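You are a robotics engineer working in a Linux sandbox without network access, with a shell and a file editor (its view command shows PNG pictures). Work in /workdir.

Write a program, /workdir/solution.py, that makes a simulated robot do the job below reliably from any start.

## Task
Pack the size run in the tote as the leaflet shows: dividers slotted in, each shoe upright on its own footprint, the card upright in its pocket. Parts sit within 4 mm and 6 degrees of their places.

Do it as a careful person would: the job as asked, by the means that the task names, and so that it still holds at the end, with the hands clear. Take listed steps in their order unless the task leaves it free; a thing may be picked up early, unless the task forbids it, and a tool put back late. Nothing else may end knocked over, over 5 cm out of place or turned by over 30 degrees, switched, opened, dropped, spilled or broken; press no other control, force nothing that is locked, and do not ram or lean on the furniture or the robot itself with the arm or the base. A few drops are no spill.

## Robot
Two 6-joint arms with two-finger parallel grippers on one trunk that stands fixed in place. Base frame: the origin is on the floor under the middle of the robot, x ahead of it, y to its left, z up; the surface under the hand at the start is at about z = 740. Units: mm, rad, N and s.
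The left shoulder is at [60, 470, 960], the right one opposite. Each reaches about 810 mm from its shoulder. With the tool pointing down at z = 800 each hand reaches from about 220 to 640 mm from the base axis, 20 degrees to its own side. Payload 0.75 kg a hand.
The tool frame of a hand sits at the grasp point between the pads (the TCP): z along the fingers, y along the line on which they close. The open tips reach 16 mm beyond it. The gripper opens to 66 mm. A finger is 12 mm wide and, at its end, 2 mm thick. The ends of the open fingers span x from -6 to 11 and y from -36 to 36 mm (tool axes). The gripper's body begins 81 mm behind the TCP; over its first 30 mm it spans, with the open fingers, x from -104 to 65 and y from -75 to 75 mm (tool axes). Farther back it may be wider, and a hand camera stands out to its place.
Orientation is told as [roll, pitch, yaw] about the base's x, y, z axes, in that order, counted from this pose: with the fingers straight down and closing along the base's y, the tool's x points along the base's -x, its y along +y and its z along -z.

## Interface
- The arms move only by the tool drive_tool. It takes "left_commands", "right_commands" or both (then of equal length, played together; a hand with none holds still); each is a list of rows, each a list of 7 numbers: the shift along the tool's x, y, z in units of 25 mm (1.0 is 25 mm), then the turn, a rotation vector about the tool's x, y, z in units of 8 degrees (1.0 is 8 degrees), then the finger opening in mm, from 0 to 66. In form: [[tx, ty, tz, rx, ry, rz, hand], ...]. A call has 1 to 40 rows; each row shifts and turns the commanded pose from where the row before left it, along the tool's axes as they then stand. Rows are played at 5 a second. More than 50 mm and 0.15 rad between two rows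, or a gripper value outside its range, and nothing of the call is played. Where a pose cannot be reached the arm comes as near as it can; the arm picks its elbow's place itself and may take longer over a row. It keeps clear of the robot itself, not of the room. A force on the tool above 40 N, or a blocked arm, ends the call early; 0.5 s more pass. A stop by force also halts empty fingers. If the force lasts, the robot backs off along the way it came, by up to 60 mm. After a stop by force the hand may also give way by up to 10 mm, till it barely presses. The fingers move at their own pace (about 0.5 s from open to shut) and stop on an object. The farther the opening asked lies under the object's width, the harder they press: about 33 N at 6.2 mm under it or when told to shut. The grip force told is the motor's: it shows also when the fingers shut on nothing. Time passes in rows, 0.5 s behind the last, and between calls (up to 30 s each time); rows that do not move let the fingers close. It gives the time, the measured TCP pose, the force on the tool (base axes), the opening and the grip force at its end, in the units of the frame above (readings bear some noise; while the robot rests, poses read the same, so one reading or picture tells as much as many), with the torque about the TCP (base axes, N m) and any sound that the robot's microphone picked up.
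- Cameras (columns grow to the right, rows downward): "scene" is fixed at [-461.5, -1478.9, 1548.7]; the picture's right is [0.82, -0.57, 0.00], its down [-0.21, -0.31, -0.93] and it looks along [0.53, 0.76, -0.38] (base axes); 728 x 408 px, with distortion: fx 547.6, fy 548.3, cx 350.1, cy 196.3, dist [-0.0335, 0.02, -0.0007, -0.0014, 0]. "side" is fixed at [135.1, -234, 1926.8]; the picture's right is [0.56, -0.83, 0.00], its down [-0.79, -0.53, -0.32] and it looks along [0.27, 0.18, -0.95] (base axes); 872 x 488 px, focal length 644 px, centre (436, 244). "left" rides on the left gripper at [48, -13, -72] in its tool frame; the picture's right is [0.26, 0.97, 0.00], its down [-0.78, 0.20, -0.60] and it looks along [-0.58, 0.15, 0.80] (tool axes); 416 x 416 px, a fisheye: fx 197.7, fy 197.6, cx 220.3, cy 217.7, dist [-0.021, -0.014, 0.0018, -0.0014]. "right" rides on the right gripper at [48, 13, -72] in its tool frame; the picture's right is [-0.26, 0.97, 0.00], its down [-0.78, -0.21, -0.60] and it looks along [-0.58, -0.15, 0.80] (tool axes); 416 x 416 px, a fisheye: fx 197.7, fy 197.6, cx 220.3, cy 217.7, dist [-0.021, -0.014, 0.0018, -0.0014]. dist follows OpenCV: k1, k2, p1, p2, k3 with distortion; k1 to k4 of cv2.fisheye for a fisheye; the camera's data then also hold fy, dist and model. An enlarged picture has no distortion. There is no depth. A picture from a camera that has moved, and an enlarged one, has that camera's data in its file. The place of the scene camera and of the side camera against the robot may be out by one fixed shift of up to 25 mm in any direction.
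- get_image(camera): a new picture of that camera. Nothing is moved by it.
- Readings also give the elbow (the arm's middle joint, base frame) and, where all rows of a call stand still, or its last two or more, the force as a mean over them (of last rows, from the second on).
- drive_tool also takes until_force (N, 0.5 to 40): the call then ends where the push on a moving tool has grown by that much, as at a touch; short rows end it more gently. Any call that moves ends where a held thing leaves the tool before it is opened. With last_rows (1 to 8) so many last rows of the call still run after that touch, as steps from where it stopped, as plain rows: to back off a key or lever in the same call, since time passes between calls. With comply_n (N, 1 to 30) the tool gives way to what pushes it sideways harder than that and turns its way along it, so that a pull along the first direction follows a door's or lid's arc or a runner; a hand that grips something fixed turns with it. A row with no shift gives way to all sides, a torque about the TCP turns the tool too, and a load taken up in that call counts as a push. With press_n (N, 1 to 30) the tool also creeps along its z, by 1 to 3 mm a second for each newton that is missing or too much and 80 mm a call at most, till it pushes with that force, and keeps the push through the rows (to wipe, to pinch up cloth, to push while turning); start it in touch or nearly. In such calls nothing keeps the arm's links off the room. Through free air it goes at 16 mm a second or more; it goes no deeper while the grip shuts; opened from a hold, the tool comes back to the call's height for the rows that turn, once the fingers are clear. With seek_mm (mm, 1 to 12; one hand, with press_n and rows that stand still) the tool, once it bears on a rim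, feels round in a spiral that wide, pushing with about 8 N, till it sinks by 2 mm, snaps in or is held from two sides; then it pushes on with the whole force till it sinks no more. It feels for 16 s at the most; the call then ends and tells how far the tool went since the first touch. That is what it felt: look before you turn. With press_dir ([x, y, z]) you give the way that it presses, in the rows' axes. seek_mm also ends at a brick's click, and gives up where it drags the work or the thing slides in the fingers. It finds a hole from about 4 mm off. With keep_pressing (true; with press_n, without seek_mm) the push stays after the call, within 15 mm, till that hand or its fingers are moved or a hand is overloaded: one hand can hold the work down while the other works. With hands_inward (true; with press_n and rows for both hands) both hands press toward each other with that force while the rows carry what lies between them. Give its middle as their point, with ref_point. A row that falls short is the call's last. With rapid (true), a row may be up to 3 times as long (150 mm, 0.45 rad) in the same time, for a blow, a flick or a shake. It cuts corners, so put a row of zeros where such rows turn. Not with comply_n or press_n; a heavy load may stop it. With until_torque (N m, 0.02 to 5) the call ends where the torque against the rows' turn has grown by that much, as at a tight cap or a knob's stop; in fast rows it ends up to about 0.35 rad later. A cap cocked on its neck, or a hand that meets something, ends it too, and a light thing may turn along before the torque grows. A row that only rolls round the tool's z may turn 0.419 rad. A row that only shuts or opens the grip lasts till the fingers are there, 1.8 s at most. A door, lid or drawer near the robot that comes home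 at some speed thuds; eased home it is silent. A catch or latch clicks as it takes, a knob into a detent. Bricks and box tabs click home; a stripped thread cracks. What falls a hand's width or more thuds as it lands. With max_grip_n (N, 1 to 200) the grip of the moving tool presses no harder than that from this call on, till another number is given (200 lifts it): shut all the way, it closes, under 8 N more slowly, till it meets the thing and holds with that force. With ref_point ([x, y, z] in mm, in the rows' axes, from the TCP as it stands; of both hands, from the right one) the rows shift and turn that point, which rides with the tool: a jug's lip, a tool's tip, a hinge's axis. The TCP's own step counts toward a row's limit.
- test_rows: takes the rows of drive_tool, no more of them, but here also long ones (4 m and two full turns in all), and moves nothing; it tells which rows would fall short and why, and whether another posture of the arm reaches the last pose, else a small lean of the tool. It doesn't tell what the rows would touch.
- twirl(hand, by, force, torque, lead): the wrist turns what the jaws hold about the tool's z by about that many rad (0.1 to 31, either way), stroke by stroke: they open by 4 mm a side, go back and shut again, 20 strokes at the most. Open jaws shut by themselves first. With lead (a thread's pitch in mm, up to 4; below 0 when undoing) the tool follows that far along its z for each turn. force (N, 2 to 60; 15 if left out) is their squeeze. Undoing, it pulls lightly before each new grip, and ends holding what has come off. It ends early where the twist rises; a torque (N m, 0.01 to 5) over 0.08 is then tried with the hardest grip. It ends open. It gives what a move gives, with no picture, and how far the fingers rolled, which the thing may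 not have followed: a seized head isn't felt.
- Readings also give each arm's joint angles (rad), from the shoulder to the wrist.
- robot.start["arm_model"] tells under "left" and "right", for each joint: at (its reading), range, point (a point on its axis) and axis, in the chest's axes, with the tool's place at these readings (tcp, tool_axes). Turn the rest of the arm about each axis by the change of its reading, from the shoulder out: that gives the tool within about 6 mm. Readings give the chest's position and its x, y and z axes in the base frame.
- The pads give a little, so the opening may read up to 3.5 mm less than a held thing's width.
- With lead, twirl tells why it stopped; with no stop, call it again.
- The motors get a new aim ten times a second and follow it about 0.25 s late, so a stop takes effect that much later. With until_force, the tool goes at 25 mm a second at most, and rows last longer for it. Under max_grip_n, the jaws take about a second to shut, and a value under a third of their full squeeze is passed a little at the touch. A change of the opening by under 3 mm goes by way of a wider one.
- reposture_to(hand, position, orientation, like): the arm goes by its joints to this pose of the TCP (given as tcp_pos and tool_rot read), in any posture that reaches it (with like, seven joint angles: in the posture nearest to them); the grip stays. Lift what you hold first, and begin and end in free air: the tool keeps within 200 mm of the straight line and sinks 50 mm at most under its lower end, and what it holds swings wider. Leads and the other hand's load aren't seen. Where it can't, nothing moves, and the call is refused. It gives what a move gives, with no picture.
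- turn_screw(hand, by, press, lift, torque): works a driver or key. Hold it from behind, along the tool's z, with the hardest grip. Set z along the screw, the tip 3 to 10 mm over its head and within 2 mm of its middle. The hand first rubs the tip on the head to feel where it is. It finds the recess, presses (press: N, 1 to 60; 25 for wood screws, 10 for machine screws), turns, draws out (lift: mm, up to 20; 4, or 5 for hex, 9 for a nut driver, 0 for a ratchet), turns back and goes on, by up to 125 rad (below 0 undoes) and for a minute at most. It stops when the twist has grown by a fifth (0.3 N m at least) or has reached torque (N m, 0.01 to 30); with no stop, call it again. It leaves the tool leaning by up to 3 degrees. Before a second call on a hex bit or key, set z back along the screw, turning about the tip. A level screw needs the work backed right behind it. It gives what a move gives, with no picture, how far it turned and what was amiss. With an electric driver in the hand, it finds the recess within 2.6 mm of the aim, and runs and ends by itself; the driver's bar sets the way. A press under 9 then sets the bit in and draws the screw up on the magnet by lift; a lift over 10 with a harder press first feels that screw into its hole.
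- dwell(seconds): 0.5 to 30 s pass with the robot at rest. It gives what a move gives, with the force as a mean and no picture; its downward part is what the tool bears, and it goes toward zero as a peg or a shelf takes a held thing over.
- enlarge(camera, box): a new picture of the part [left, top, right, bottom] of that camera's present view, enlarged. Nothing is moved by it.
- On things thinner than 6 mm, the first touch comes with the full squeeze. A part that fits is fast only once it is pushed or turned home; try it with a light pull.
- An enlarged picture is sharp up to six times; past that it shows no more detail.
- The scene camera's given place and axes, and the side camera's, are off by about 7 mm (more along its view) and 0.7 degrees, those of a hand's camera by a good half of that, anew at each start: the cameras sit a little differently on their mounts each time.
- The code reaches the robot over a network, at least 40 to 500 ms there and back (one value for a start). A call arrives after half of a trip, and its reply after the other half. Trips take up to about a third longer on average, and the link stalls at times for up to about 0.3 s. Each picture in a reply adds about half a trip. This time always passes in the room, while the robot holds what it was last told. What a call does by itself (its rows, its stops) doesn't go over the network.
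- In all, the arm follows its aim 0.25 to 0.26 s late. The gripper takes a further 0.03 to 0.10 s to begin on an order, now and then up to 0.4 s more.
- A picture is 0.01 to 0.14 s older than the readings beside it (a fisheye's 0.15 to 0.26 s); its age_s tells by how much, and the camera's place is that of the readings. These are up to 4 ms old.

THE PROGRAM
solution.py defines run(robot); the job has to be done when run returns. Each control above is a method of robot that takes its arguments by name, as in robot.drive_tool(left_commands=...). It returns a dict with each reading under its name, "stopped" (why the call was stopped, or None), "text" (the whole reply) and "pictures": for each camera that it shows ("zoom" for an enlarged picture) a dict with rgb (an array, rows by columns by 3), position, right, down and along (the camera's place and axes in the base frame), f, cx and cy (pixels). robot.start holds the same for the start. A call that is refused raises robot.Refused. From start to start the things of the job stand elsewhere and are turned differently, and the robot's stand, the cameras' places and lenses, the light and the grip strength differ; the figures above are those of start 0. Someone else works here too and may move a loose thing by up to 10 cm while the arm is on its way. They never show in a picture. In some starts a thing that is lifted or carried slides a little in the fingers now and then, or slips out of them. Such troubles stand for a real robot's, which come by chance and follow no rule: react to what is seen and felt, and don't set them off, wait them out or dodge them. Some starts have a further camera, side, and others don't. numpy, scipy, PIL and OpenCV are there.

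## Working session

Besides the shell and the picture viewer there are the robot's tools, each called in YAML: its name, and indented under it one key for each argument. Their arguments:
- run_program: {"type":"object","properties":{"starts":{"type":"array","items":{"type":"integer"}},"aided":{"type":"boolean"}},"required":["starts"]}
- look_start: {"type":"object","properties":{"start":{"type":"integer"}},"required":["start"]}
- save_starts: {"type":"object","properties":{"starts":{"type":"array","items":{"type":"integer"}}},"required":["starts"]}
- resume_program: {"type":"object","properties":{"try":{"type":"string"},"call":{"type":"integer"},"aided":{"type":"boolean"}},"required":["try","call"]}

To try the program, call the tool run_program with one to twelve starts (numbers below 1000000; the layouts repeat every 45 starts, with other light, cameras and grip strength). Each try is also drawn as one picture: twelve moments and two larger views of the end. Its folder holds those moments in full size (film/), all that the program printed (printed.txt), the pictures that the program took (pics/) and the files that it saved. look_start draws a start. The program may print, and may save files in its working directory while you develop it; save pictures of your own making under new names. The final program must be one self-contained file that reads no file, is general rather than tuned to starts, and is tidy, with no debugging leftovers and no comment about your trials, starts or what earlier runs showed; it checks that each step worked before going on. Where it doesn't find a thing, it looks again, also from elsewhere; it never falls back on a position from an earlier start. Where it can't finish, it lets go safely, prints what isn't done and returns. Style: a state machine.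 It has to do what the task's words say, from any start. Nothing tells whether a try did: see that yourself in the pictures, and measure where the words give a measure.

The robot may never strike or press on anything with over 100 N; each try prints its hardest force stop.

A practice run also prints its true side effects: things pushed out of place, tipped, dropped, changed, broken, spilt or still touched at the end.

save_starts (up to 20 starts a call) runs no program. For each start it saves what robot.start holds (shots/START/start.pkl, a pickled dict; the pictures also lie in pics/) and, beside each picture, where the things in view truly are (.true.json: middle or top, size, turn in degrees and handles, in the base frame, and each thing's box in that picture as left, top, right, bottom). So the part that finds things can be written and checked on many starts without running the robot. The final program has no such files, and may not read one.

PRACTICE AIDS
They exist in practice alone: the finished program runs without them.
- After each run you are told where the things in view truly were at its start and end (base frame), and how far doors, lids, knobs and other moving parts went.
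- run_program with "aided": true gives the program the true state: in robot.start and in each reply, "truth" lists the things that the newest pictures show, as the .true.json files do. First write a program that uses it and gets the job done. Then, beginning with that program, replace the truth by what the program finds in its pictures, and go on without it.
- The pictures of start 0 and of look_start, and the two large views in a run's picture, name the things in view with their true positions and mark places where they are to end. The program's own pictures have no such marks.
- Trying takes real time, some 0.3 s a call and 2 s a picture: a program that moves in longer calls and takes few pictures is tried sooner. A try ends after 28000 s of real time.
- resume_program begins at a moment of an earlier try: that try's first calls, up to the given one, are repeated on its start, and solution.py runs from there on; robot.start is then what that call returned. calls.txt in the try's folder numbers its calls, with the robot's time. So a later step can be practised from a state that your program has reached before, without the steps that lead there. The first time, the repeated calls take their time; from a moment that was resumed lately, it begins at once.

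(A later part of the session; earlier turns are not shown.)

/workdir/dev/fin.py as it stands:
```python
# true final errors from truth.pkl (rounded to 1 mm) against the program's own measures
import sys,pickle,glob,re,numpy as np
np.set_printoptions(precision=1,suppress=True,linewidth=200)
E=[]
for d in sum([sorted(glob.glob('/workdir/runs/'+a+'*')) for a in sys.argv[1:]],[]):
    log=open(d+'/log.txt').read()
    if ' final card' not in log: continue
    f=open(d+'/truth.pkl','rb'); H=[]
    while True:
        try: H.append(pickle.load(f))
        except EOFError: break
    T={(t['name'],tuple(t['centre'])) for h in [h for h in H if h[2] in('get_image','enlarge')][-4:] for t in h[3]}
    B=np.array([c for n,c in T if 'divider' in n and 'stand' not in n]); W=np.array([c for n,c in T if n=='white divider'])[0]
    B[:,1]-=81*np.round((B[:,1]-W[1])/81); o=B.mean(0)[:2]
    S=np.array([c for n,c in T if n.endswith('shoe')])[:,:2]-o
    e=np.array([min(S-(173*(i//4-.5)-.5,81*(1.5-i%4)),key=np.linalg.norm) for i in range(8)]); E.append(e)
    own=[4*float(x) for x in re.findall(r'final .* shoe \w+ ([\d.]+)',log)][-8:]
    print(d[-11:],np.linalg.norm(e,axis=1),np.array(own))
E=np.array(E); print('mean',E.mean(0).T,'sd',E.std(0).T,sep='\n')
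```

```bash
cd /workdir; for d in runs/040_*; do echo $d $(grep -c "plan 0" $d/log.txt) legs, $(grep -c "miss .* False" $d/log.txt) misses; grep -h "TROUBLE\|   ! [^bos]" $d/log.txt | cut -c1-130; done; cd dev; python3 fin.py 040 | head -12; cd ..; grep "plan 0\|TROUBLE\| miss \|lies" runs/040_start146/log.txt | cut -c1-150
```

```text
runs/040_start131 19 legs, 3 misses
388 545s TROUBLE the left pink shoe is not where it was  
580 851s TROUBLE the right arm was stopped: stopped in row 9 (right hand): the held thing left the tool; the commanded pose is now
runs/040_start135 19 legs, 3 misses
runs/040_start136 23 legs, 4 misses
454 778s TROUBLE the right arm was stopped: stopped in row 9 (right hand): the held thing left the tool; the commanded pose is now
552 950s TROUBLE the right red shoe is not where it was  
918 1618s TROUBLE the left arm was stopped: stopped in row 8 (left hand): the held thing left the tool; the commanded pose is now 
runs/040_start138 21 legs, 4 misses
runs/040_start139 18 legs, 2 misses
runs/040_start141 19 legs, 3 misses
runs/040_start142 20 legs, 3 misses
runs/040_start146 44 legs, 7 misses
1617 2585s TROUBLE the right arm was stopped: stopped in row 9 (right hand): the held thing left the tool; the commanded pose is n
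runs/040_start147 20 legs, 4 misses
runs/040_start148 15 legs, 0 misses
runs/040_start153 17 legs, 1 misses
447 714s TROUBLE the right pink shoe is not where it was  
runs/040_start169 16 legs, 2 misses
40_start131 [1.1 1.5 1.8 0.5 0.5 0.5 1.1 0.5] [1.  1.2 1.1 1.1 0.2 0.2 1.3 0.2]
40_start135 [2.  1.  3.  2.1 2.  1.  1.2 1. ] [0.3 1.  0.9 1.8 0.8 0.5 0.9 1.6]
40_start136 [1.8 0.4 2.6 0.4 0.4 1.5 0.8 0.8] [0.3 1.6 1.5 0.8 1.1 0.6 0.4 0.6]
40_start138 [1.7 1.7 0.9 1.5 0.9 0.6 2.3 2. ] [1.2 0.7 0.9 1.5 0.5 0.6 0.9 2.4]
40_start139 [0.8 1.3 0.4 1.5 2.2 0.4 0.8 0.4] [1.4 1.9 1.  1.2 1.  0.4 0.2 0.6]
40_start141 [0.5 1.5 1.1 1.1 0.5 1.1 1.1 1.8] [1.  2.3 0.3 1.2 0.7 1.6 1.5 1.7]
40_start142 [1.3 0.4 1.1 1.1 0.4 0.8 1.8 0.8] [1.6 1.1 0.7 0.4 1.5 0.6 1.2 1. ]
40_start146 [1.5 0.8 1.5 0.4 1.9 0.4 1.3 1.5] [1.9 0.5 0.6 1.  1.2 1.3 1.4 1.2]
40_start147 [0.8 0.8 0.4 1.1 1.3 1.8 1.3 0.8] [0.2 1.4 0.9 1.3 1.6 1.4 1.6 0.7]
40_start148 [0.8 0.2 0.2 1.6 0.2 0.2 1.2 0.8] [2.2 1.  0.2 0.4 0.5 0.3 1.8 0.4]
40_start153 [1.6 0.7 0.7 0.7 0.7 0.7 0.7 0.7] [0.6 0.6 1.4 1.1 0.6 1.  1.1 0.9]
40_start169 [1.4 1.  1.  1.4 1.  1.4 1.4 1.4] [1.  1.6 1.3 0.8 0.8 0.9 1.2 1.2]
117 228s plan 0 right divider [left at [-26.   0.  42.] pitch 30 roll 0 flip 1 w 3/3/24 -> [-194.  121.  190.] [-120.    0.    0.] [right at [14.  0. 
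191 323s   miss 0 True 
191 323s plan 0 middle divider [left at [-100.    0.   42.] pitch 40 roll 0 flip 0 w 3/3/24 -> [-0.  0.  4.] [-0.  0.  0.] ] 
238 384s   miss 0 True 
238 384s plan 0 left divider [left at [-26.   0.  42.] pitch 30 roll 0 flip 1 w 3/3/24 -> [ 0. 81.  4.] [-0.  0.  0.] ] 
290 446s   miss 0 True 
290 446s plan 0 cross divider [left at [-100.    0.   44.] pitch 40 roll 0 flip 1 w 3/3/24 -> [0. 0. 4.] [-90.   0.   0.] ] 
357 532s   miss 0 True 
357 532s plan 0 left yellow shoe [left at [-18.   0.  42.] pitch 15 roll 0 flip 0 w 43/43/64 -> [-86.  40.   4.] [0. 0. 0.] ] 
403 597s   miss 20.1 False 
403 597s plan 0 left yellow shoe [right at [-18.   0.  42.] pitch 15 roll 0 flip 0 w 43/43/51 -> [   1. -595.    0.] [0. 0. 0.] ] 
437 648s plan 0 left green shoe [right at [-19.   0.  46.] pitch 20 roll 0 flip 0 w 45/45/66 -> [-86.  40.   4.] [-0.  0.  0.] ] 
481 709s   miss 47.44 False 
481 709s plan 0 left green shoe [left at [-19.   0.  46.] pitch 20 roll 0 flip 0 w 45/45/53 -> [ 89. 415.   0.] [30.  0.  0.] ] 
516 762s plan 0 right red shoe [left at [-20.   0.  49.] pitch -10 roll 0 flip 0 w 48/48/66 -> [ -2. 575.   0.] [0. 0. 0.] ] 
549 818s plan 0 right red shoe [left at [-20.   0.  49.] pitch 25 roll 0 flip 0 w 48/48/66 -> [-86.  40.   4.] [0. 0. 0.] ] 
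597 887s   miss 59.06 False 
597 887s plan 0 right red shoe [right at [-20.   0.  49.] pitch 25 roll 0 flip 0 w 48/48/56 -> [ -30. -255.    0.] [-30.   0.   0.] ] 
634 952s plan 0 left pink shoe [right at [-17.   0.  39.] pitch 15 roll 0 flip 0 w 40/40/61 -> [-86.  40.   4.] [-0.  0.  0.] ] 
676 1023s   miss 20.48 False 
676 1023s plan 0 left pink shoe [left at [-17.   0.  43.] pitch 20 roll 0 flip 0 w 40/40/48 -> [-87. 122.   4.] [-0.  0.  0.] ] 
720 1095s   miss 0.37 True 
720 1095s plan 0 right green shoe [right at [-19.   0.  46.] pitch -15 roll 0 flip 1 w 45/45/66 -> [   3. -395.    0.] [-60.   0.   0.] ] 
755 1149s plan 0 right green shoe [right at [-19.   0.  46.] pitch 20 roll 0 flip 0 w 45/45/66 -> [-86.  40.   4.] [0. 0. 0.] ] 
797 1216s   miss 43.03 False 
797 1216s plan 0 right pink shoe [right at [-17.  -0.  38.] pitch 30 roll 0 flip 0 w 40/41/62 -> [-149. -335.    0.] [0. 0. 0.] ] 
838 1287s plan 0 right pink shoe [right at [-17.  -0.  38.] pitch 30 roll 0 flip 1 w 40/41/62 -> [-149. -335.    0.] [150.   0.   0.] ] 
879 1359s plan 0 right pink shoe [right at [-17.  -0.  38.] pitch 30 roll 0 flip 0 w 40/41/62 -> [-149. -335.    0.] [-30.   0.   0.] ] 
920 1431s plan 0 right pink shoe [right at [-17.  -0.  38.] pitch 30 roll 0 flip 0 w 40/41/62 -> [-179. -335.    0.] [90.  0.  0.] ] 
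959 1499s plan 0 right pink shoe [right at [-17.  -0.  38.] pitch 30 roll 0 flip 0 w 40/41/62 -> [-149. -335.    0.] [120.   0.   0.] ] 
997 1558s plan 0 right pink shoe [right at [-17.  -0.  38.] pitch 30 roll 0 flip 0 w 40/41/62 -> [-179. -335.    0.] [-90.   0.   0.] ] 
1036 1627s plan 0 right pink shoe [right at [-17.  -0.  38.] pitch 30 roll 0 flip 0 w 40/41/62 -> [-149. -335.    0.] [-60.   0.   0.] ] 
1074 1684s plan 0 right pink shoe [right at [-17.  -0.  38.] pitch 30 roll 0 flip 1 w 40/41/62 -> [-149. -335.    0.] [-180.    0.    0.] ] 
1116 1760s plan 0 right pink shoe [right at [-17.  -0.  38.] pitch 30 roll 0 flip 1 w 40/41/62 -> [-149. -355.    0.] [30.  0.  0.] ] 
1155 1825s plan 0 right pink shoe [right at [-17.  -0.  38.] pitch 30 roll 0 flip 0 w 40/41/62 -> [-149. -415.    0.] [30.  0.  0.] ] 
1194 1895s plan 0 right pink shoe [right at [-17.  -0.  38.] pitch 30 roll 0 flip 0 w 40/41/62 -> [-149. -415.    0.] [-150.    0.    0.] ] 
1235 1969s plan 0 right pink shoe [right at [-17.  -0.  38.] pitch 30 roll 0 flip 0 w 40/41/62 -> [-149. -415.    0.] [60.  0.  0.] ] 
1276 2045s plan 0 right pink shoe [right at [-17.  -0.  38.] pitch 30 roll 0 flip 1 w 40/41/62 -> [-149. -415.    0.] [-120.    0.    0.] ] 
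1315 2118s plan 0 right pink shoe [right at [-17.  -0.  38.] pitch 30 roll 0 flip 0 w 40/41/62 -> [-179. -415.    0.] [90.  0.  0.] ] 
1356 2193s plan 0 right pink shoe [right at [-17.  -0.  38.] pitch 30 roll 0 flip 0 w 40/41/62 -> [-179. -415.    0.] [-90.   0.   0.] ] 
1403 2267s plan 0 right pink shoe [right at [-17.  -0.  38.] pitch 30 roll 0 flip 0 w 40/41/62 -> [ 120. -235.    0.] [30.  0.  0.] ] 
1442 2330s plan 0 right green shoe [left at [-19.   0.  46.] pitch 20 roll 0 flip 0 w 45/45/53 -> [ 89. 575.   0.] [-30.   0.   0.] ] 
1476 2378s plan 0 right green shoe [left at [-19.   0.  46.] pitch 20 roll 0 flip 0 w 45/45/66 -> [-86.  40.   4.] [-0.  0.  0.] ] 
1524 2439s   miss 43.16 False 
1524 2439s plan 0 right green shoe [left at [-19.   0.  50.] pitch 25 roll 0 flip 0 w 45/45/53 -> [ 88. 516.   0.] [30.  0.  0.] ] 
1557 2485s plan 0 right pink shoe [right at [-17.   0.  43.] pitch 25 roll 0 flip 0 w 40/40/61 -> [-87.  40.   4.] [-0.  0.  0.] ] 
1601 2551s   miss 0.09 True 
1601 2551s plan 0 left yellow shoe [right at [-18.   0.  42.] pitch 5 roll 0 flip 0 w 43/43/64 -> [-87. -40.   4.] [0. 0. 0.] ] 
1617 2585s TROUBLE the right arm was stopped: stopped in row 9 (right hand): the held thing left the tool; the commanded pose is now the measured one 
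1627 2599s plan 0 left yellow shoe [right at [-18.   0.  42.] pitch 5 roll 0 flip 0 w 43/43/64 -> [-87. -40.   4.] [0. 0. 0.] ] 
1674 2673s   miss 0.16 True 
1674 2673s plan 0 right yellow shoe [right at [-18.   0.  49.] pitch -15 roll 0 flip 0 w 43/43/64 -> [ -87. -122.    4.] [-0.  0.  0.] ] 
1717 2744s   miss 0.63 False 
1717 2744s plan 0 right yellow shoe [right at [-18.   0.  42.] pitch 0 roll -4 flip 0 w 43/43/51 -> [ -87. -122.    4.] [-0.  0.  0.] ] 
1760 2810s   miss 0.23 True 
1760 2810s plan 0 left green shoe [left at [-19.   0.  53.] pitch 40 roll 4 flip 0 w 45/45/66 -> [ 86. 122.   4.] [-0.  0.  0.] ] 
1808 2879s   miss 0.23 True 
1808 2879s plan 0 right green shoe [left at [-19.   0.  53.] pitch 55 roll -12 flip 0 w 45/45/66 -> [86. 41. 14.] [-0.  0.  0.] ] 
1857 2942s   miss 0.21 True 
1857 2942s plan 0 left red shoe [right at [-20.   0.  56.] pitch 40 roll 0 flip 0 w 48/48/66 -> [ 86. -40.   4.] [0. 0. 0.] ] 
1899 3010s   miss 0.26 True 
1899 3010s plan 0 right red shoe [right at [-20.   0.  53.] pitch 30 roll -4 flip 0 w 48/48/66 -> [  86. -122.    4.] [-0.  0.  0.] ] 
1943 3067s   miss 0.22 True 
1943 3067s plan 0 card [left at [ 0.  0. 50.] pitch -20 roll 0 flip 0 w 2/2/22 -> [-177.    0.   30.] [90.  0.  0.] ] 
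1998 3148s   miss 0 True 
```

```bash
cd /workdir; ls; ls dev dev/src; wc -l dev/src/*.py; df -h . | tail -1; cat dev/src/80_job.py
```

```text
__pycache__
dev
mont.py
pics
runs
shots
solution.py
start0
tmp
dev:
L.sh
R.sh
armfit.py
ba0.py
ba1.py
base0.py
build.sh
dbg.py
dry.py
e1.py
e2.py
e3.py
ed.py
err.py
errs.pkl
ev.py
fin.py
foot.py
grip.py
log.py
marg.py
mont.py
rect.py
resume.txt
sag.py
shoedata.py
shoefit.py
shoewrite.py
show.py
sm.sh
src
t1.py
t10.py
t11.py
t12.py
t13.py
t14.py
t15.py
t16.py
t17.py
t18.py
t19.py
t2.py
t20.py
t21.py
t22.py
t23.py
t24.py
t25.py
t26.py
t27.py
t3.py
t30.py
t31.py
t32.py
t33.py
t34.py
t35.py
t36.py
t37.py
t38.py
t4.py
t40.py
t41.py
t42.py
t43.py
t44.py
t5.py
t6.py
t7.py
t8.py
t9.py
tr.py
truecam.py
v1
v2
v3
v4
v5
v6
x1.py
x2.py
x3.py
x_drop.py
x_exp.py
x_look.py
x_res.py

dev/src:
10_geom.py
20_mesh.py
30_parts.py
35_shoe.py
40_vision.py
50_arm.py
60_bench.py
70_plan.py
80_job.py
   116 dev/src/10_geom.py
    91 dev/src/20_mesh.py
    83 dev/src/30_parts.py
    65 dev/src/35_shoe.py
   403 dev/src/40_vision.py
   318 dev/src/50_arm.py
   261 dev/src/60_bench.py
   351 dev/src/70_plan.py
   462 dev/src/80_job.py
  2150 total
/dev/vda        252G   34G   48G  41% /
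# ---------------------------------------------------------------- the job

PATIENCE = 24                               # plans and troubles in a row that bring no part to its place
WELL_PLACED, DOUBTFUL, JUST_PLACED = 0.5, 0.7, 0.88         # shares of the error that the task allows
# Rounds of views of the table, each view a target and a slant: beside the tote, then everywhere.
SWEEPS = [
    [((x, y * side, 0), (-0.15, 0)) for side in (-1, 1) for x, y in ((-70, 290), (70, 290), (70, 490), (-70, 490))],
    [((x, y * side, 0), (-0.3, -0.3 * side)) for side in (1, -1) for y in (90, 380, 600) for x in (-130, 130)]]


class Job:
    """The state machine. Each state is a method that returns the next one, or raises Trouble."""

    def __init__(self, robot):
        self.bench = Bench(robot)
        self.stands = rack, card_stand = [Body(RACK), Body(CARD_STAND)]
        across = turn_z(-90 * DEG)
        self.dividers = [
            Board(f"{name} divider", LONG_DIVIDER, BROWN, shift(0, side * CELL_WIDTH, FLOOR), 18, rack, side - 0.5)
            for name, side in (("right", -1), ("middle", 0), ("left", 1))
        ] + [Board("cross divider", CROSS_DIVIDER, WHITE, shift(z=FLOOR) @ across, 16, rack, 1.5)]
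        self.shoes = [Shoe(index) for index in range(8)]
        pocket = shift(-HALF_LENGTH - 1.8, 0, POCKET_FLOOR) @ across
        self.card = Board("card", SIZE_CARD, CARD, pocket, 10, card_stand, 0)
        self.parts = self.dividers + self.shoes + [self.card]
        self.bench.things += self.stands + self.parts
        self.leg = self.focus = None
        self.calibrated, self.surveyed, self.unsorted = False, False, []
        self.patience, self.progress = PATIENCE, 0

    def run(self):
        state = self.begin
        while state:
            LOG('==', state.__name__, self.leg and self.leg.part.name)
            try:
                state = state()
            except Exception as trouble:        # a refused call or a failed fit is a trouble like any other
                LOG('TROUBLE', trouble, '' if isinstance(trouble, Trouble) else traceback.format_exc())
                print(f"{state.__name__}: {trouble}")
                self.patience -= 1
                state = self.recover if self.patience > 0 else self.finish

    # helpers

    @property
    def waiting(self):
        return [part for part in self.parts if not part.packed]

    @property
    def goal(self):
        return self.bench.tote.pose @ self.leg.goal

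    def group(self, thing):
        """The thing, with the stand that it is in and all else that is in that stand."""
        stand = thing if thing in self.stands else thing.stand
        others = [stand] + [part for part in self.parts if part.stand is stand] if stand else []
        return [thing] + [other for other in others if other is not thing]

    def forget(self, thing):
        self.focus = thing.lost_at = thing.middle
        for body in self.group(thing):
            body.pose = None

    def fit_resting(self, thing, views):
        group = self.group(thing)
        fallen = thing in self.shoes and thing.fallen
        sigma, pivot = (spread(4, 3), thing.middle) if fallen else (ON_TABLE, thing.pose[:3, 3])
        return refine(views, group, self.bench.standing(*group), sigma, shift(*pivot))

    def refit(self, part, view):
        """Brings the pose of a waiting part up to date; returns by how much it changed."""
        fit = self.fit_resting(part, [view])
        LOG('  refit', part.name, round(fit.quality, 2), fit.matched, fit.vector / spread(1, 1), TRUE(self, part, fit.pose), view=view, bodies=moved(self.group(part), fit.pose), others=self.bench.standing(*self.group(part)))
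        if fit.quality < 0.33:
            self.forget(part)
            raise Trouble(f"the {part.name} is not where it was")
        change = apart(part.pose, fit.pose)
        move(self.group(part), fit.pose)
        return change

    def review(self, views, things):
        """Checks the poses of waiting things against the views; returns whether all of them are still there."""
        for thing in things:
            near = best_views(views, thing.middle, 1)
            fit = self.fit_resting(thing, near) if near else None
            if fit and fit.expected > 50:
                LOG('  review', getattr(thing, 'name', 'stand'), round(fit.quality, 2), fit.expected, fit.vector / spread(1, 1))
                if fit.quality < 0.28:
                    self.forget(thing)
                elif fit.quality > 0.55 and (apart(thing.pose, fit.pose) > (8, 6)).any():
                    move(self.group(thing), fit.pose)
        return all(thing.pose is not None for thing in things)

    def loose_things(self):
        return self.stands + [part for part in self.waiting if part.stand is None]

    def seek(self, thing, views):
        """Searches the views for a stand with its boards, or for a part on its own."""
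        group = self.group(thing)
        model = [Body(body.mesh, np.eye(4) if body is thing else body.slot) for body in group]
        fit = find(views, model, self.bench.standing(), BROWN if thing in self.stands else thing.material)
        for body, copy in zip(group, moved(model, fit.pose) if fit else []):
            body.pose = copy.pose
        if self.surveyed and thing in self.shoes and not (fit and fit.quality > 0.72 and fit.matched > 45):
            self.seek_fallen(thing, views)

    def seek_fallen(self, shoe, views):
        """Looks closely at the patches of a shoe's colour, and searches there for the shoe in any attitude."""
        known = self.bench.standing(shoe)
        spots = list(unexplained(views, shoe.material, known, 14, [30, 65, 100])[:4])
        if shoe.lost_at is not None:
            close = [np.linalg.norm((spot - shoe.lost_at)[:2]) < 200 for spot in spots]
            spots = [spots[index] for index in np.argsort(np.logical_not(close), kind="stable")]
            spots.insert(min(sum(close), 1), np.r_[shoe.lost_at[:2], 50])
        for spot in spots[:3]:
            near = self.bench.close_views(spot)
            if len(near) < 2:
                continue
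            self.bench.tie(near, known)
            fit = find_fallen(near, shoe.mesh, known, spot)
            if fit.quality > 0.55 and fit.matched > 100 and not taken(Body(shoe.mesh, fit.pose), known):
                upright = shift(z=FLOOR * self.bench.in_tote(fit.pose)) @ level(fit.pose)
                shoe.pose = fit.pose if tumbled(fit.pose) else upright
                LOG('  lies', shoe.name, round(fit.quality, 2), shoe.fallen, TRUE(self, shoe, shoe.pose))
                return

    def measure_load(self, arm, sigma):
        """Measures with both cameras how the hand holds its load; returns by how much that has changed."""
        held, others = arm.carried(), self.bench.standing()
        beneath = held[0].points[:, None] * (1, 1, 0) + lattice((-40, 40), [0])
        views = self.bench.look_with_both(arm, np.vstack([held[0].points, *beneath]))
        pivot = frame(held[0].pose[:3, :3], (arm.tool @ inverse(FINGERTIPS))[:3, 3])
        fit = refine(views, held, others, sigma, pivot)
        if fit.quality < 0.6:
            rough = refine(views[1:], held, others, spread(8, 10), pivot)
            afresh = refine(views, moved(held, rough.pose), others, spread(3, 3), pivot)
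            fit = afresh if afresh.closeness > fit.closeness else fit
        LOG('  load', arm.load.name, round(fit.quality, 2), fit.matched, fit.vector / spread(1, 1), TRUE(self, arm.load, fit.pose), views=views, bodies=[Body(arm.load.mesh, fit.pose), self.bench.tote], others=others)
        if fit.quality < 0.4 or fit.matched < 15:
            arm.slipped = arm.gap < 0.1
            raise Unseen(f"the {arm.load.name} is not to be seen in the hand")
        arm.hold = inverse(arm.tool) @ fit.pose
        return apart(held[0].pose, fit.pose)

    def measure_placed(self, part, views):
        """Measures a part that was put down; returns how far it is from its place."""
        fit = refine(views, [part], self.bench.standing(), part.play)
        LOG('  check', part.name, round(fit.quality, 2), fit.matched, fit.vector / spread(1, 1), TRUE(self, part, fit.pose), views=views, bodies=[Body(part.mesh, fit.pose)], others=self.bench.standing(part))
        if fit.quality < 0.4:
            part.packed = False
            self.forget(part)
            raise Trouble(f"the {part.name} is not where it was put")
        part.pose = fit.pose
        return part.error(self.bench.tote)

    def hover(self):
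        """Brings the load over its goal."""
        arm = self.leg.arm
        tool = self.goal @ inverse(arm.hold)
        tool = shift(z=CRUISE + 5 - min(apply(self.goal, arm.load.mesh.points)[:, 2].min(), self.lowest(tool))) @ tool
        self.bench.travel(arm, [arm.nearest(shift(z=more) @ tool) for more in (12, 30, 60)])
        arm.slide(tool)

    def watch(self):
        """Lets the other arm look on, from another side at each try, and measures the load."""
        arm, watcher = self.leg.arm, self.bench.other(self.leg.arm)
        directions = np.array([(-0.1, watcher.sign, 0.9), (-0.6, 0.6 * watcher.sign, 1), (-1, 0.4 * watcher.sign, 1)])
        index = -1 - self.leg.tries if arm.load.mesh in (CROSS_DIVIDER, SIZE_CARD) else self.leg.tries
        self.bench.face(watcher, arm.carried()[0].middle - 30 * UP, directions[index % 3], [280, 340, 420])
        self.measure_load(arm, spread((3, 2, 3), (3, 4, 2)))

    def lowest(self, tool):
        return apply(tool, hand_cloud(self.leg.opening))[:, 2].min()

    # states

    def begin(self):
        for arm in self.bench.arms:
            arm.take_command()
        return self.calibrate

    def calibrate(self):
        for arm in self.bench.arms[::-1]:
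            self.bench.calibrate(arm)
        self.bench.confirm(self.bench.arms[1])
        self.calibrated = True
        return self.survey

    def survey(self):
        """Finds the things whose place is not known: first near the last trouble, then all over the table."""
        near = [] if self.focus is None else [[(self.focus * (1, 1, 0), (slant, 0)) for slant in (-0.15, -0.7)]]
        self.focus, views = None, []
        for stations in near + SWEEPS:
            fresh = self.bench.views_of(stations, [252 + self.bench.headroom])
            views += fresh
            LOG('survey', views=fresh)
            self.review(fresh, [thing for thing in self.loose_things() if thing.pose is not None])
            self.unsorted += [pair for pair in zip(self.shoes[::2], self.shoes[1::2])
                              if pair not in self.unsorted and all(shoe.pose is None for shoe in pair)]
            for thing in self.loose_things():
                if thing.pose is None:
                    self.seek(thing, views)
            if all(part.pose is not None for part in self.waiting):
                break
        if self.waiting and self.waiting[0].pose is None:
            self.patience -= PATIENCE // 3
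            raise Trouble(f"the {self.waiting[0].name} is not to be found")
        return self.tell_feet

    def tell_feet(self):
        """Looks closely at each pair to tell its left shoe from its right."""
        for pair in [pair for pair in self.unsorted if all(shoe.pose is not None for shoe in pair)]:
            votes = []
            for shoe, twin in (pair, pair[::-1]):
                view = self.bench.view_of(shoe.middle, UP, [230, 280], shoe.points)
                self.refit(shoe, view)
                own, mirrored = (Fit([view], [Body(mesh, shoe.pose)], self.bench.standing(shoe), ON_TABLE, (1.5, 1))
                                 for mesh in (shoe.mesh, twin.mesh))
                votes.append(own.closeness - mirrored.closeness)
            LOG('feet', np.array(votes))
            if sum(votes) < 0:
                pair[0].pose, pair[1].pose = pair[1].pose, pair[0].pose
            self.unsorted.remove(pair)
        return self.plan

    def plan(self):
        SAVE(self)
        waiting, self.surveyed, self.bench.headroom = self.waiting, True, CRUISE
        if len(self.parts) - len(waiting) > self.progress:
            self.patience, self.progress = PATIENCE, len(self.parts) - len(waiting)
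        self.patience -= 1
        if self.patience < 0:
            return self.finish
        if not waiting:
            return self.inspect
        if waiting[0].pose is None:
            return self.survey
        self.leg = next_leg(self.bench, waiting)
        if self.leg is None:
            waiting[0].packed = waiting[0].error(self.bench.tote) < JUST_PLACED
            if not waiting[0].packed:
                self.forget(waiting[0])
            raise Trouble(f"there is no way to move the {waiting[0].name}")
        LOG('plan 0', self.leg.part.name, DESCRIBE(self.leg))
        return self.pick

    def pick(self):
        bench, part, arm, grasp = self.bench, self.leg.part, self.leg.arm, self.leg.grasp.pose
        self.focus = part.pose[:3, 3]
        lift = max(CRUISE + 4, part.points[:, 2].max() + 12) - self.lowest(part.pose @ grasp)
        bench.park(bench.other(arm))
        bench.travel(arm, [arm.nearest(shift(z=lift + more) @ part.pose @ grasp) for more in (45, 10, 70)], OPEN)
        view = bench.look(arm)
        if apart(part.pose, bench.tote.pose)[0] < 260:
            bench.follow_tote([view], bench.standing())
        change = self.refit(part, view)
        if not self.review([view], [thing for thing in self.loose_things() if thing.pose is not None
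                                    and thing not in self.group(part) and apart(thing.pose, part.pose)[0] < 160]):
            return self.survey
        if (change > (12, 8)).any():
            return self.plan
        arm.slide(shift(z=lift) @ part.pose @ grasp)
        if (self.refit(part, bench.look(arm)) > (5, 4)).any():
            return self.plan
        tool = part.pose @ grasp
        arm.slide(shift(z=lift - 5) @ aslant(tool, lift), opening=self.leg.opening)
        arm.lower(tool, 10, 2.5, slack=8 if part.fallen else 4.5)
        arm.settle(tool, 1.2)
        arm.seize(part, part.pose, self.leg.grasp)
        self.leg.source, part.stand = None if part.fallen else (part.pose, part.stand), None
        arm.rise(CRUISE)
        return self.hand_over if self.leg.taker else self.carry

    def hand_over(self):
        bench, part, giver, leg = self.bench, self.leg.part, self.leg.arm, self.leg.taker
        taker = leg.arm
        bench.park(taker)
        bench.travel(giver, [giver.nearest(self.goal @ inverse(giver.hold))])
        bench.face(taker, giver.carried()[0].middle, np.array([-1, 0.3 * taker.sign, 0.8]), [280, 340])
        self.measure_load(giver, spread((3, 2, 3), (2, 4, 1.5)))
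        tool = giver.tool @ giver.hold @ leg.grasp.pose
        bench.travel(taker, [taker.nearest(tool @ BACK_OFF)], leg.opening)
        try:
            taker.slide(tool @ shift(z=-25))
            taker.slide(tool)
            taker.settle(tool, 1.0)
            taker.seize(part, giver.tool @ giver.hold, leg.grasp)
            giver.load, self.leg = None, leg
        finally:
            empty = giver if taker.load else taker
            empty.grip(leg.opening)
            empty.slide(empty.tool @ BACK_OFF)
        return self.carry

    def carry(self):
        self.bench.park(self.bench.other(self.leg.arm))
        self.hover()
        if isinstance(self.leg.part, Board):
            return self.set_down if self.leg.stand else self.insert
        return self.set_down if self.bench.in_tote(self.goal) else self.lay_aside

    def insert(self):
        """Slots a board in corner first. The card also feels its way along the tote's wall."""
        arm, part = self.leg.arm, self.leg.part
        mouth, wall = (POCKET_TOP, self.bench.tote.pose[:3, 0]) if part is self.card else (RIM, np.zeros(3))
        end = (2.8 if part is self.card else 1.4) + 0.6 * min(self.leg.tries, 2)    # of the low corner's slot

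        def tool(along, height, tilt=12.0, press=0.0):
            """With the low corner at this height and the other one tilt higher."""
            tilted = shift(part.half + along) @ turn_y(tilt / 2 / part.half) @ shift(-part.half)
            return shift(*wall * press + UP * (height - self.goal[2, 3])) @ self.goal @ tilted @ inverse(arm.hold)

        self.watch()
        arm.slide(tool(-3, RIM + 12, press=-4))
        arm.lower(tool(-3, RIM + 5, press=-4), 10)
        self.measure_load(arm, spread(1.5, 1.0))
        arm.lower(tool(-3, mouth + 3, press=-4), 6, 2.0)
        arm.settle(tool(-3, mouth + 3, press=2), 1.2)
        arm.lower(tool(-3, mouth - 5, press=2), 6, 2.0)
        arm.ease_to(tool(end, mouth - 5, 9, press=2), 0)
        arm.settle(tool(end, mouth - 5, 9, press=2), 1.3, 2)
        LOG('  end', (apply(inverse(self.goal) @ arm.tool, arm.foot) - [(part.half, 0, 0), (-part.half, 0, 0)]).ravel(), arm.force)
        arm.ease_to(tool(end, mouth - 6, 0, press=2), 0)
        LOG('  flat', (apply(inverse(self.goal) @ arm.tool, arm.foot) - [(part.half, 0, 0), (-part.half, 0, 0)]).ravel(), arm.force)
        LOG('  level', arm.force, TRUE(self, part, arm.tool @ arm.hold))
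        for height in (mouth - 17, self.goal[2, 3] + 20, self.goal[2, 3] + 2):
            arm.lower(tool(0, height, 0, press=1), 7, 2.0, slack=np.inf)
            if self.measure_load(arm, spread((1.5, 1.5, 3), (1, 2, 1)))[1] * DEG * part.half > 4:
                break       # it rubs on a wall and turns in the fingers; let go, it slides home
        if apply(arm.tool, arm.foot)[:, 2].max() > mouth - 3:
            raise Trouble(f"the {part.name} has not gone into its slots")
        return self.release

    def set_down(self):
        arm = self.leg.arm
        self.watch()
        arm.lower(shift(z=22 if self.leg.stand else 14) @ self.goal @ inverse(arm.hold), 10, 4.0)
        self.measure_load(arm, spread(2, 1.5))
        tool = self.goal @ inverse(arm.hold)
        arm.lower(shift(z=5) @ tool, 10, 2.0, slack=5)
        arm.settle(tool, 0.9)
        arm.lower(tool, 6, slack=10)
        return self.release

    def lay_aside(self):
        """Puts a shoe on the table, from where it will be taken anew."""
        with contextlib.suppress(NoWay, Unseen):
            self.watch()
        tool = self.goal @ inverse(self.leg.arm.hold)
        self.leg.arm.lower(tool if self.lowest(tool) > 2 else self.goal @ self.leg.grasp.held, 9, slack=15)
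        return self.release

    def release(self):
        arm, part = self.leg.arm, self.leg.part
        if not arm.feels():
            raise Trouble(f"the {part.name} has slipped from the fingers")
        part.pose, part.stand, self.focus = self.goal, self.leg.stand, self.goal[:3, 3]
        part.stops.append(self.goal)
        if self.bench.in_tote(part.pose):
            part.pose[2, 3] = part.place[2, 3]
        arm.let_go()
        arm.rise(CRUISE + 30)
        arm.grip(OPEN)
        if part.fallen:
            self.forget(part)
            return self.survey
        return self.check

    def check(self):
        """Measures the part that was let go. Unless it is well within its place, it will be taken again."""
        arm, part = self.leg.arm, self.leg.part
        if not self.bench.in_tote(part.pose):
            self.refit(part, self.bench.look(arm))
            return self.plan
        views = self.bench.look_with_both(arm, np.vstack([part.points - 40, part.points + 40]))
        error = self.measure_placed(part, views)
        part.packed = error < min(WELL_PLACED + 0.1 * part.placings, JUST_PLACED)
        part.placings += 1
        if part.packed and isinstance(part, Board):
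            part.pose = self.goal
        LOG('  miss', round(error, 2), part.packed)
        return self.plan

    def inspect(self):
        """Looks over the packed tote once more, from both sides, and closely at what seems out of place."""
        bench, views = self.bench, []
        for arm in bench.arms:
            bench.park(bench.other(arm))
            for x, slant in ((-110, -0.6), (70, -0.1)):
                bench.face(arm, apply(bench.tote.pose, (x, 70 * arm.sign, 30)), np.array([slant, 0, 1]), [230, 280])
                views.append(bench.look(arm))
        bench.tie(views, bench.standing())
        for part in self.shoes + [self.card]:
            part.packed = self.measure_placed(part, best_views(views, part.middle, 3)) < DOUBTFUL
            LOG('  final', part.name, part.packed, round(part.error(bench.tote), 2))
        for part in self.waiting:
            near = bench.close_views(part.middle) or views
            bench.tie(near, bench.standing())
            part.packed = self.measure_placed(part, near) < JUST_PLACED
            LOG('  second look', part.name, part.packed, round(part.error(bench.tote), 2))
        if self.waiting:
            return self.plan
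        for part in self.dividers:
            part.packed = Fit(views, [part], bench.standing(), part.play, (3, 2)).quality > 0.3
            LOG('  final', part.name, part.packed, round(Fit(views, [part], bench.standing(), part.play, (3, 2)).quality, 2))
        return self.finish

    def recover(self):
        """Brings both hands into free air after a trouble, and finds the state to go on from."""
        bench = self.bench
        for arm in bench.arms:
            if arm.load and not arm.feels():
                arm.load.pose = arm.tool @ arm.hold
                self.forget(arm.load)
                arm.load, bench.headroom = None, 2 * CRUISE     # it may lie on top of anything
        for arm in bench.arms:
            with contextlib.suppress(FellShort):
                if not arm.load and not arm.opening:
                    arm.let_go()
                arm.rise(bench.headroom + 25 * arm.adrift)
            if arm.adrift:
                arm.take_command()
        if not self.calibrated:
            return self.calibrate
        if bench.tote_lost:
            bench.regain_tote(min(bench.arms, key=lambda arm: bool(arm.load)))
        leg = self.leg
        if not any(arm.load for arm in bench.arms):
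            if leg and leg.part.pose is not None:
                leg.part.failures.append(leg)
            self.leg = None
            return self.survey
        leg.tries += 1
        if leg.tries % 2 == 0 and (isinstance(leg.part, Shoe) or leg.source and leg.tries > 5):
            return self.turn_back
        return self.hand_over if leg.taker else self.carry

    def turn_back(self):
        """Gives the leg a new goal: the place from which the part was taken, or else a free spot on the table."""
        bench, leg = self.bench, self.leg
        leg.part.stops.append(self.goal)
        goal, leg.stand = leg.source or (Planner(bench, leg.part, bench.standing()).refuge(leg), None)
        leg.goal = inverse(bench.tote.pose) @ goal
        leg.taker = leg.source = None
        leg.part.failures.append(leg)
        return self.carry

    def finish(self):
        """Lays down what a hand may still hold, draws both arms back and reports."""
        for arm in self.bench.arms:
                if arm.load:
                    arm.lower(shift(z=-arm.carried()[0].points[:, 2].min()) @ arm.tool, 8)
                arm.let_go()
                arm.rise(CRUISE + 30)
                self.bench.park(arm)
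        print("Not packed: " + ", ".join(part.name for part in self.waiting) if self.waiting else "The tote is packed.")


def run(robot):
    Job(robot).run()
```

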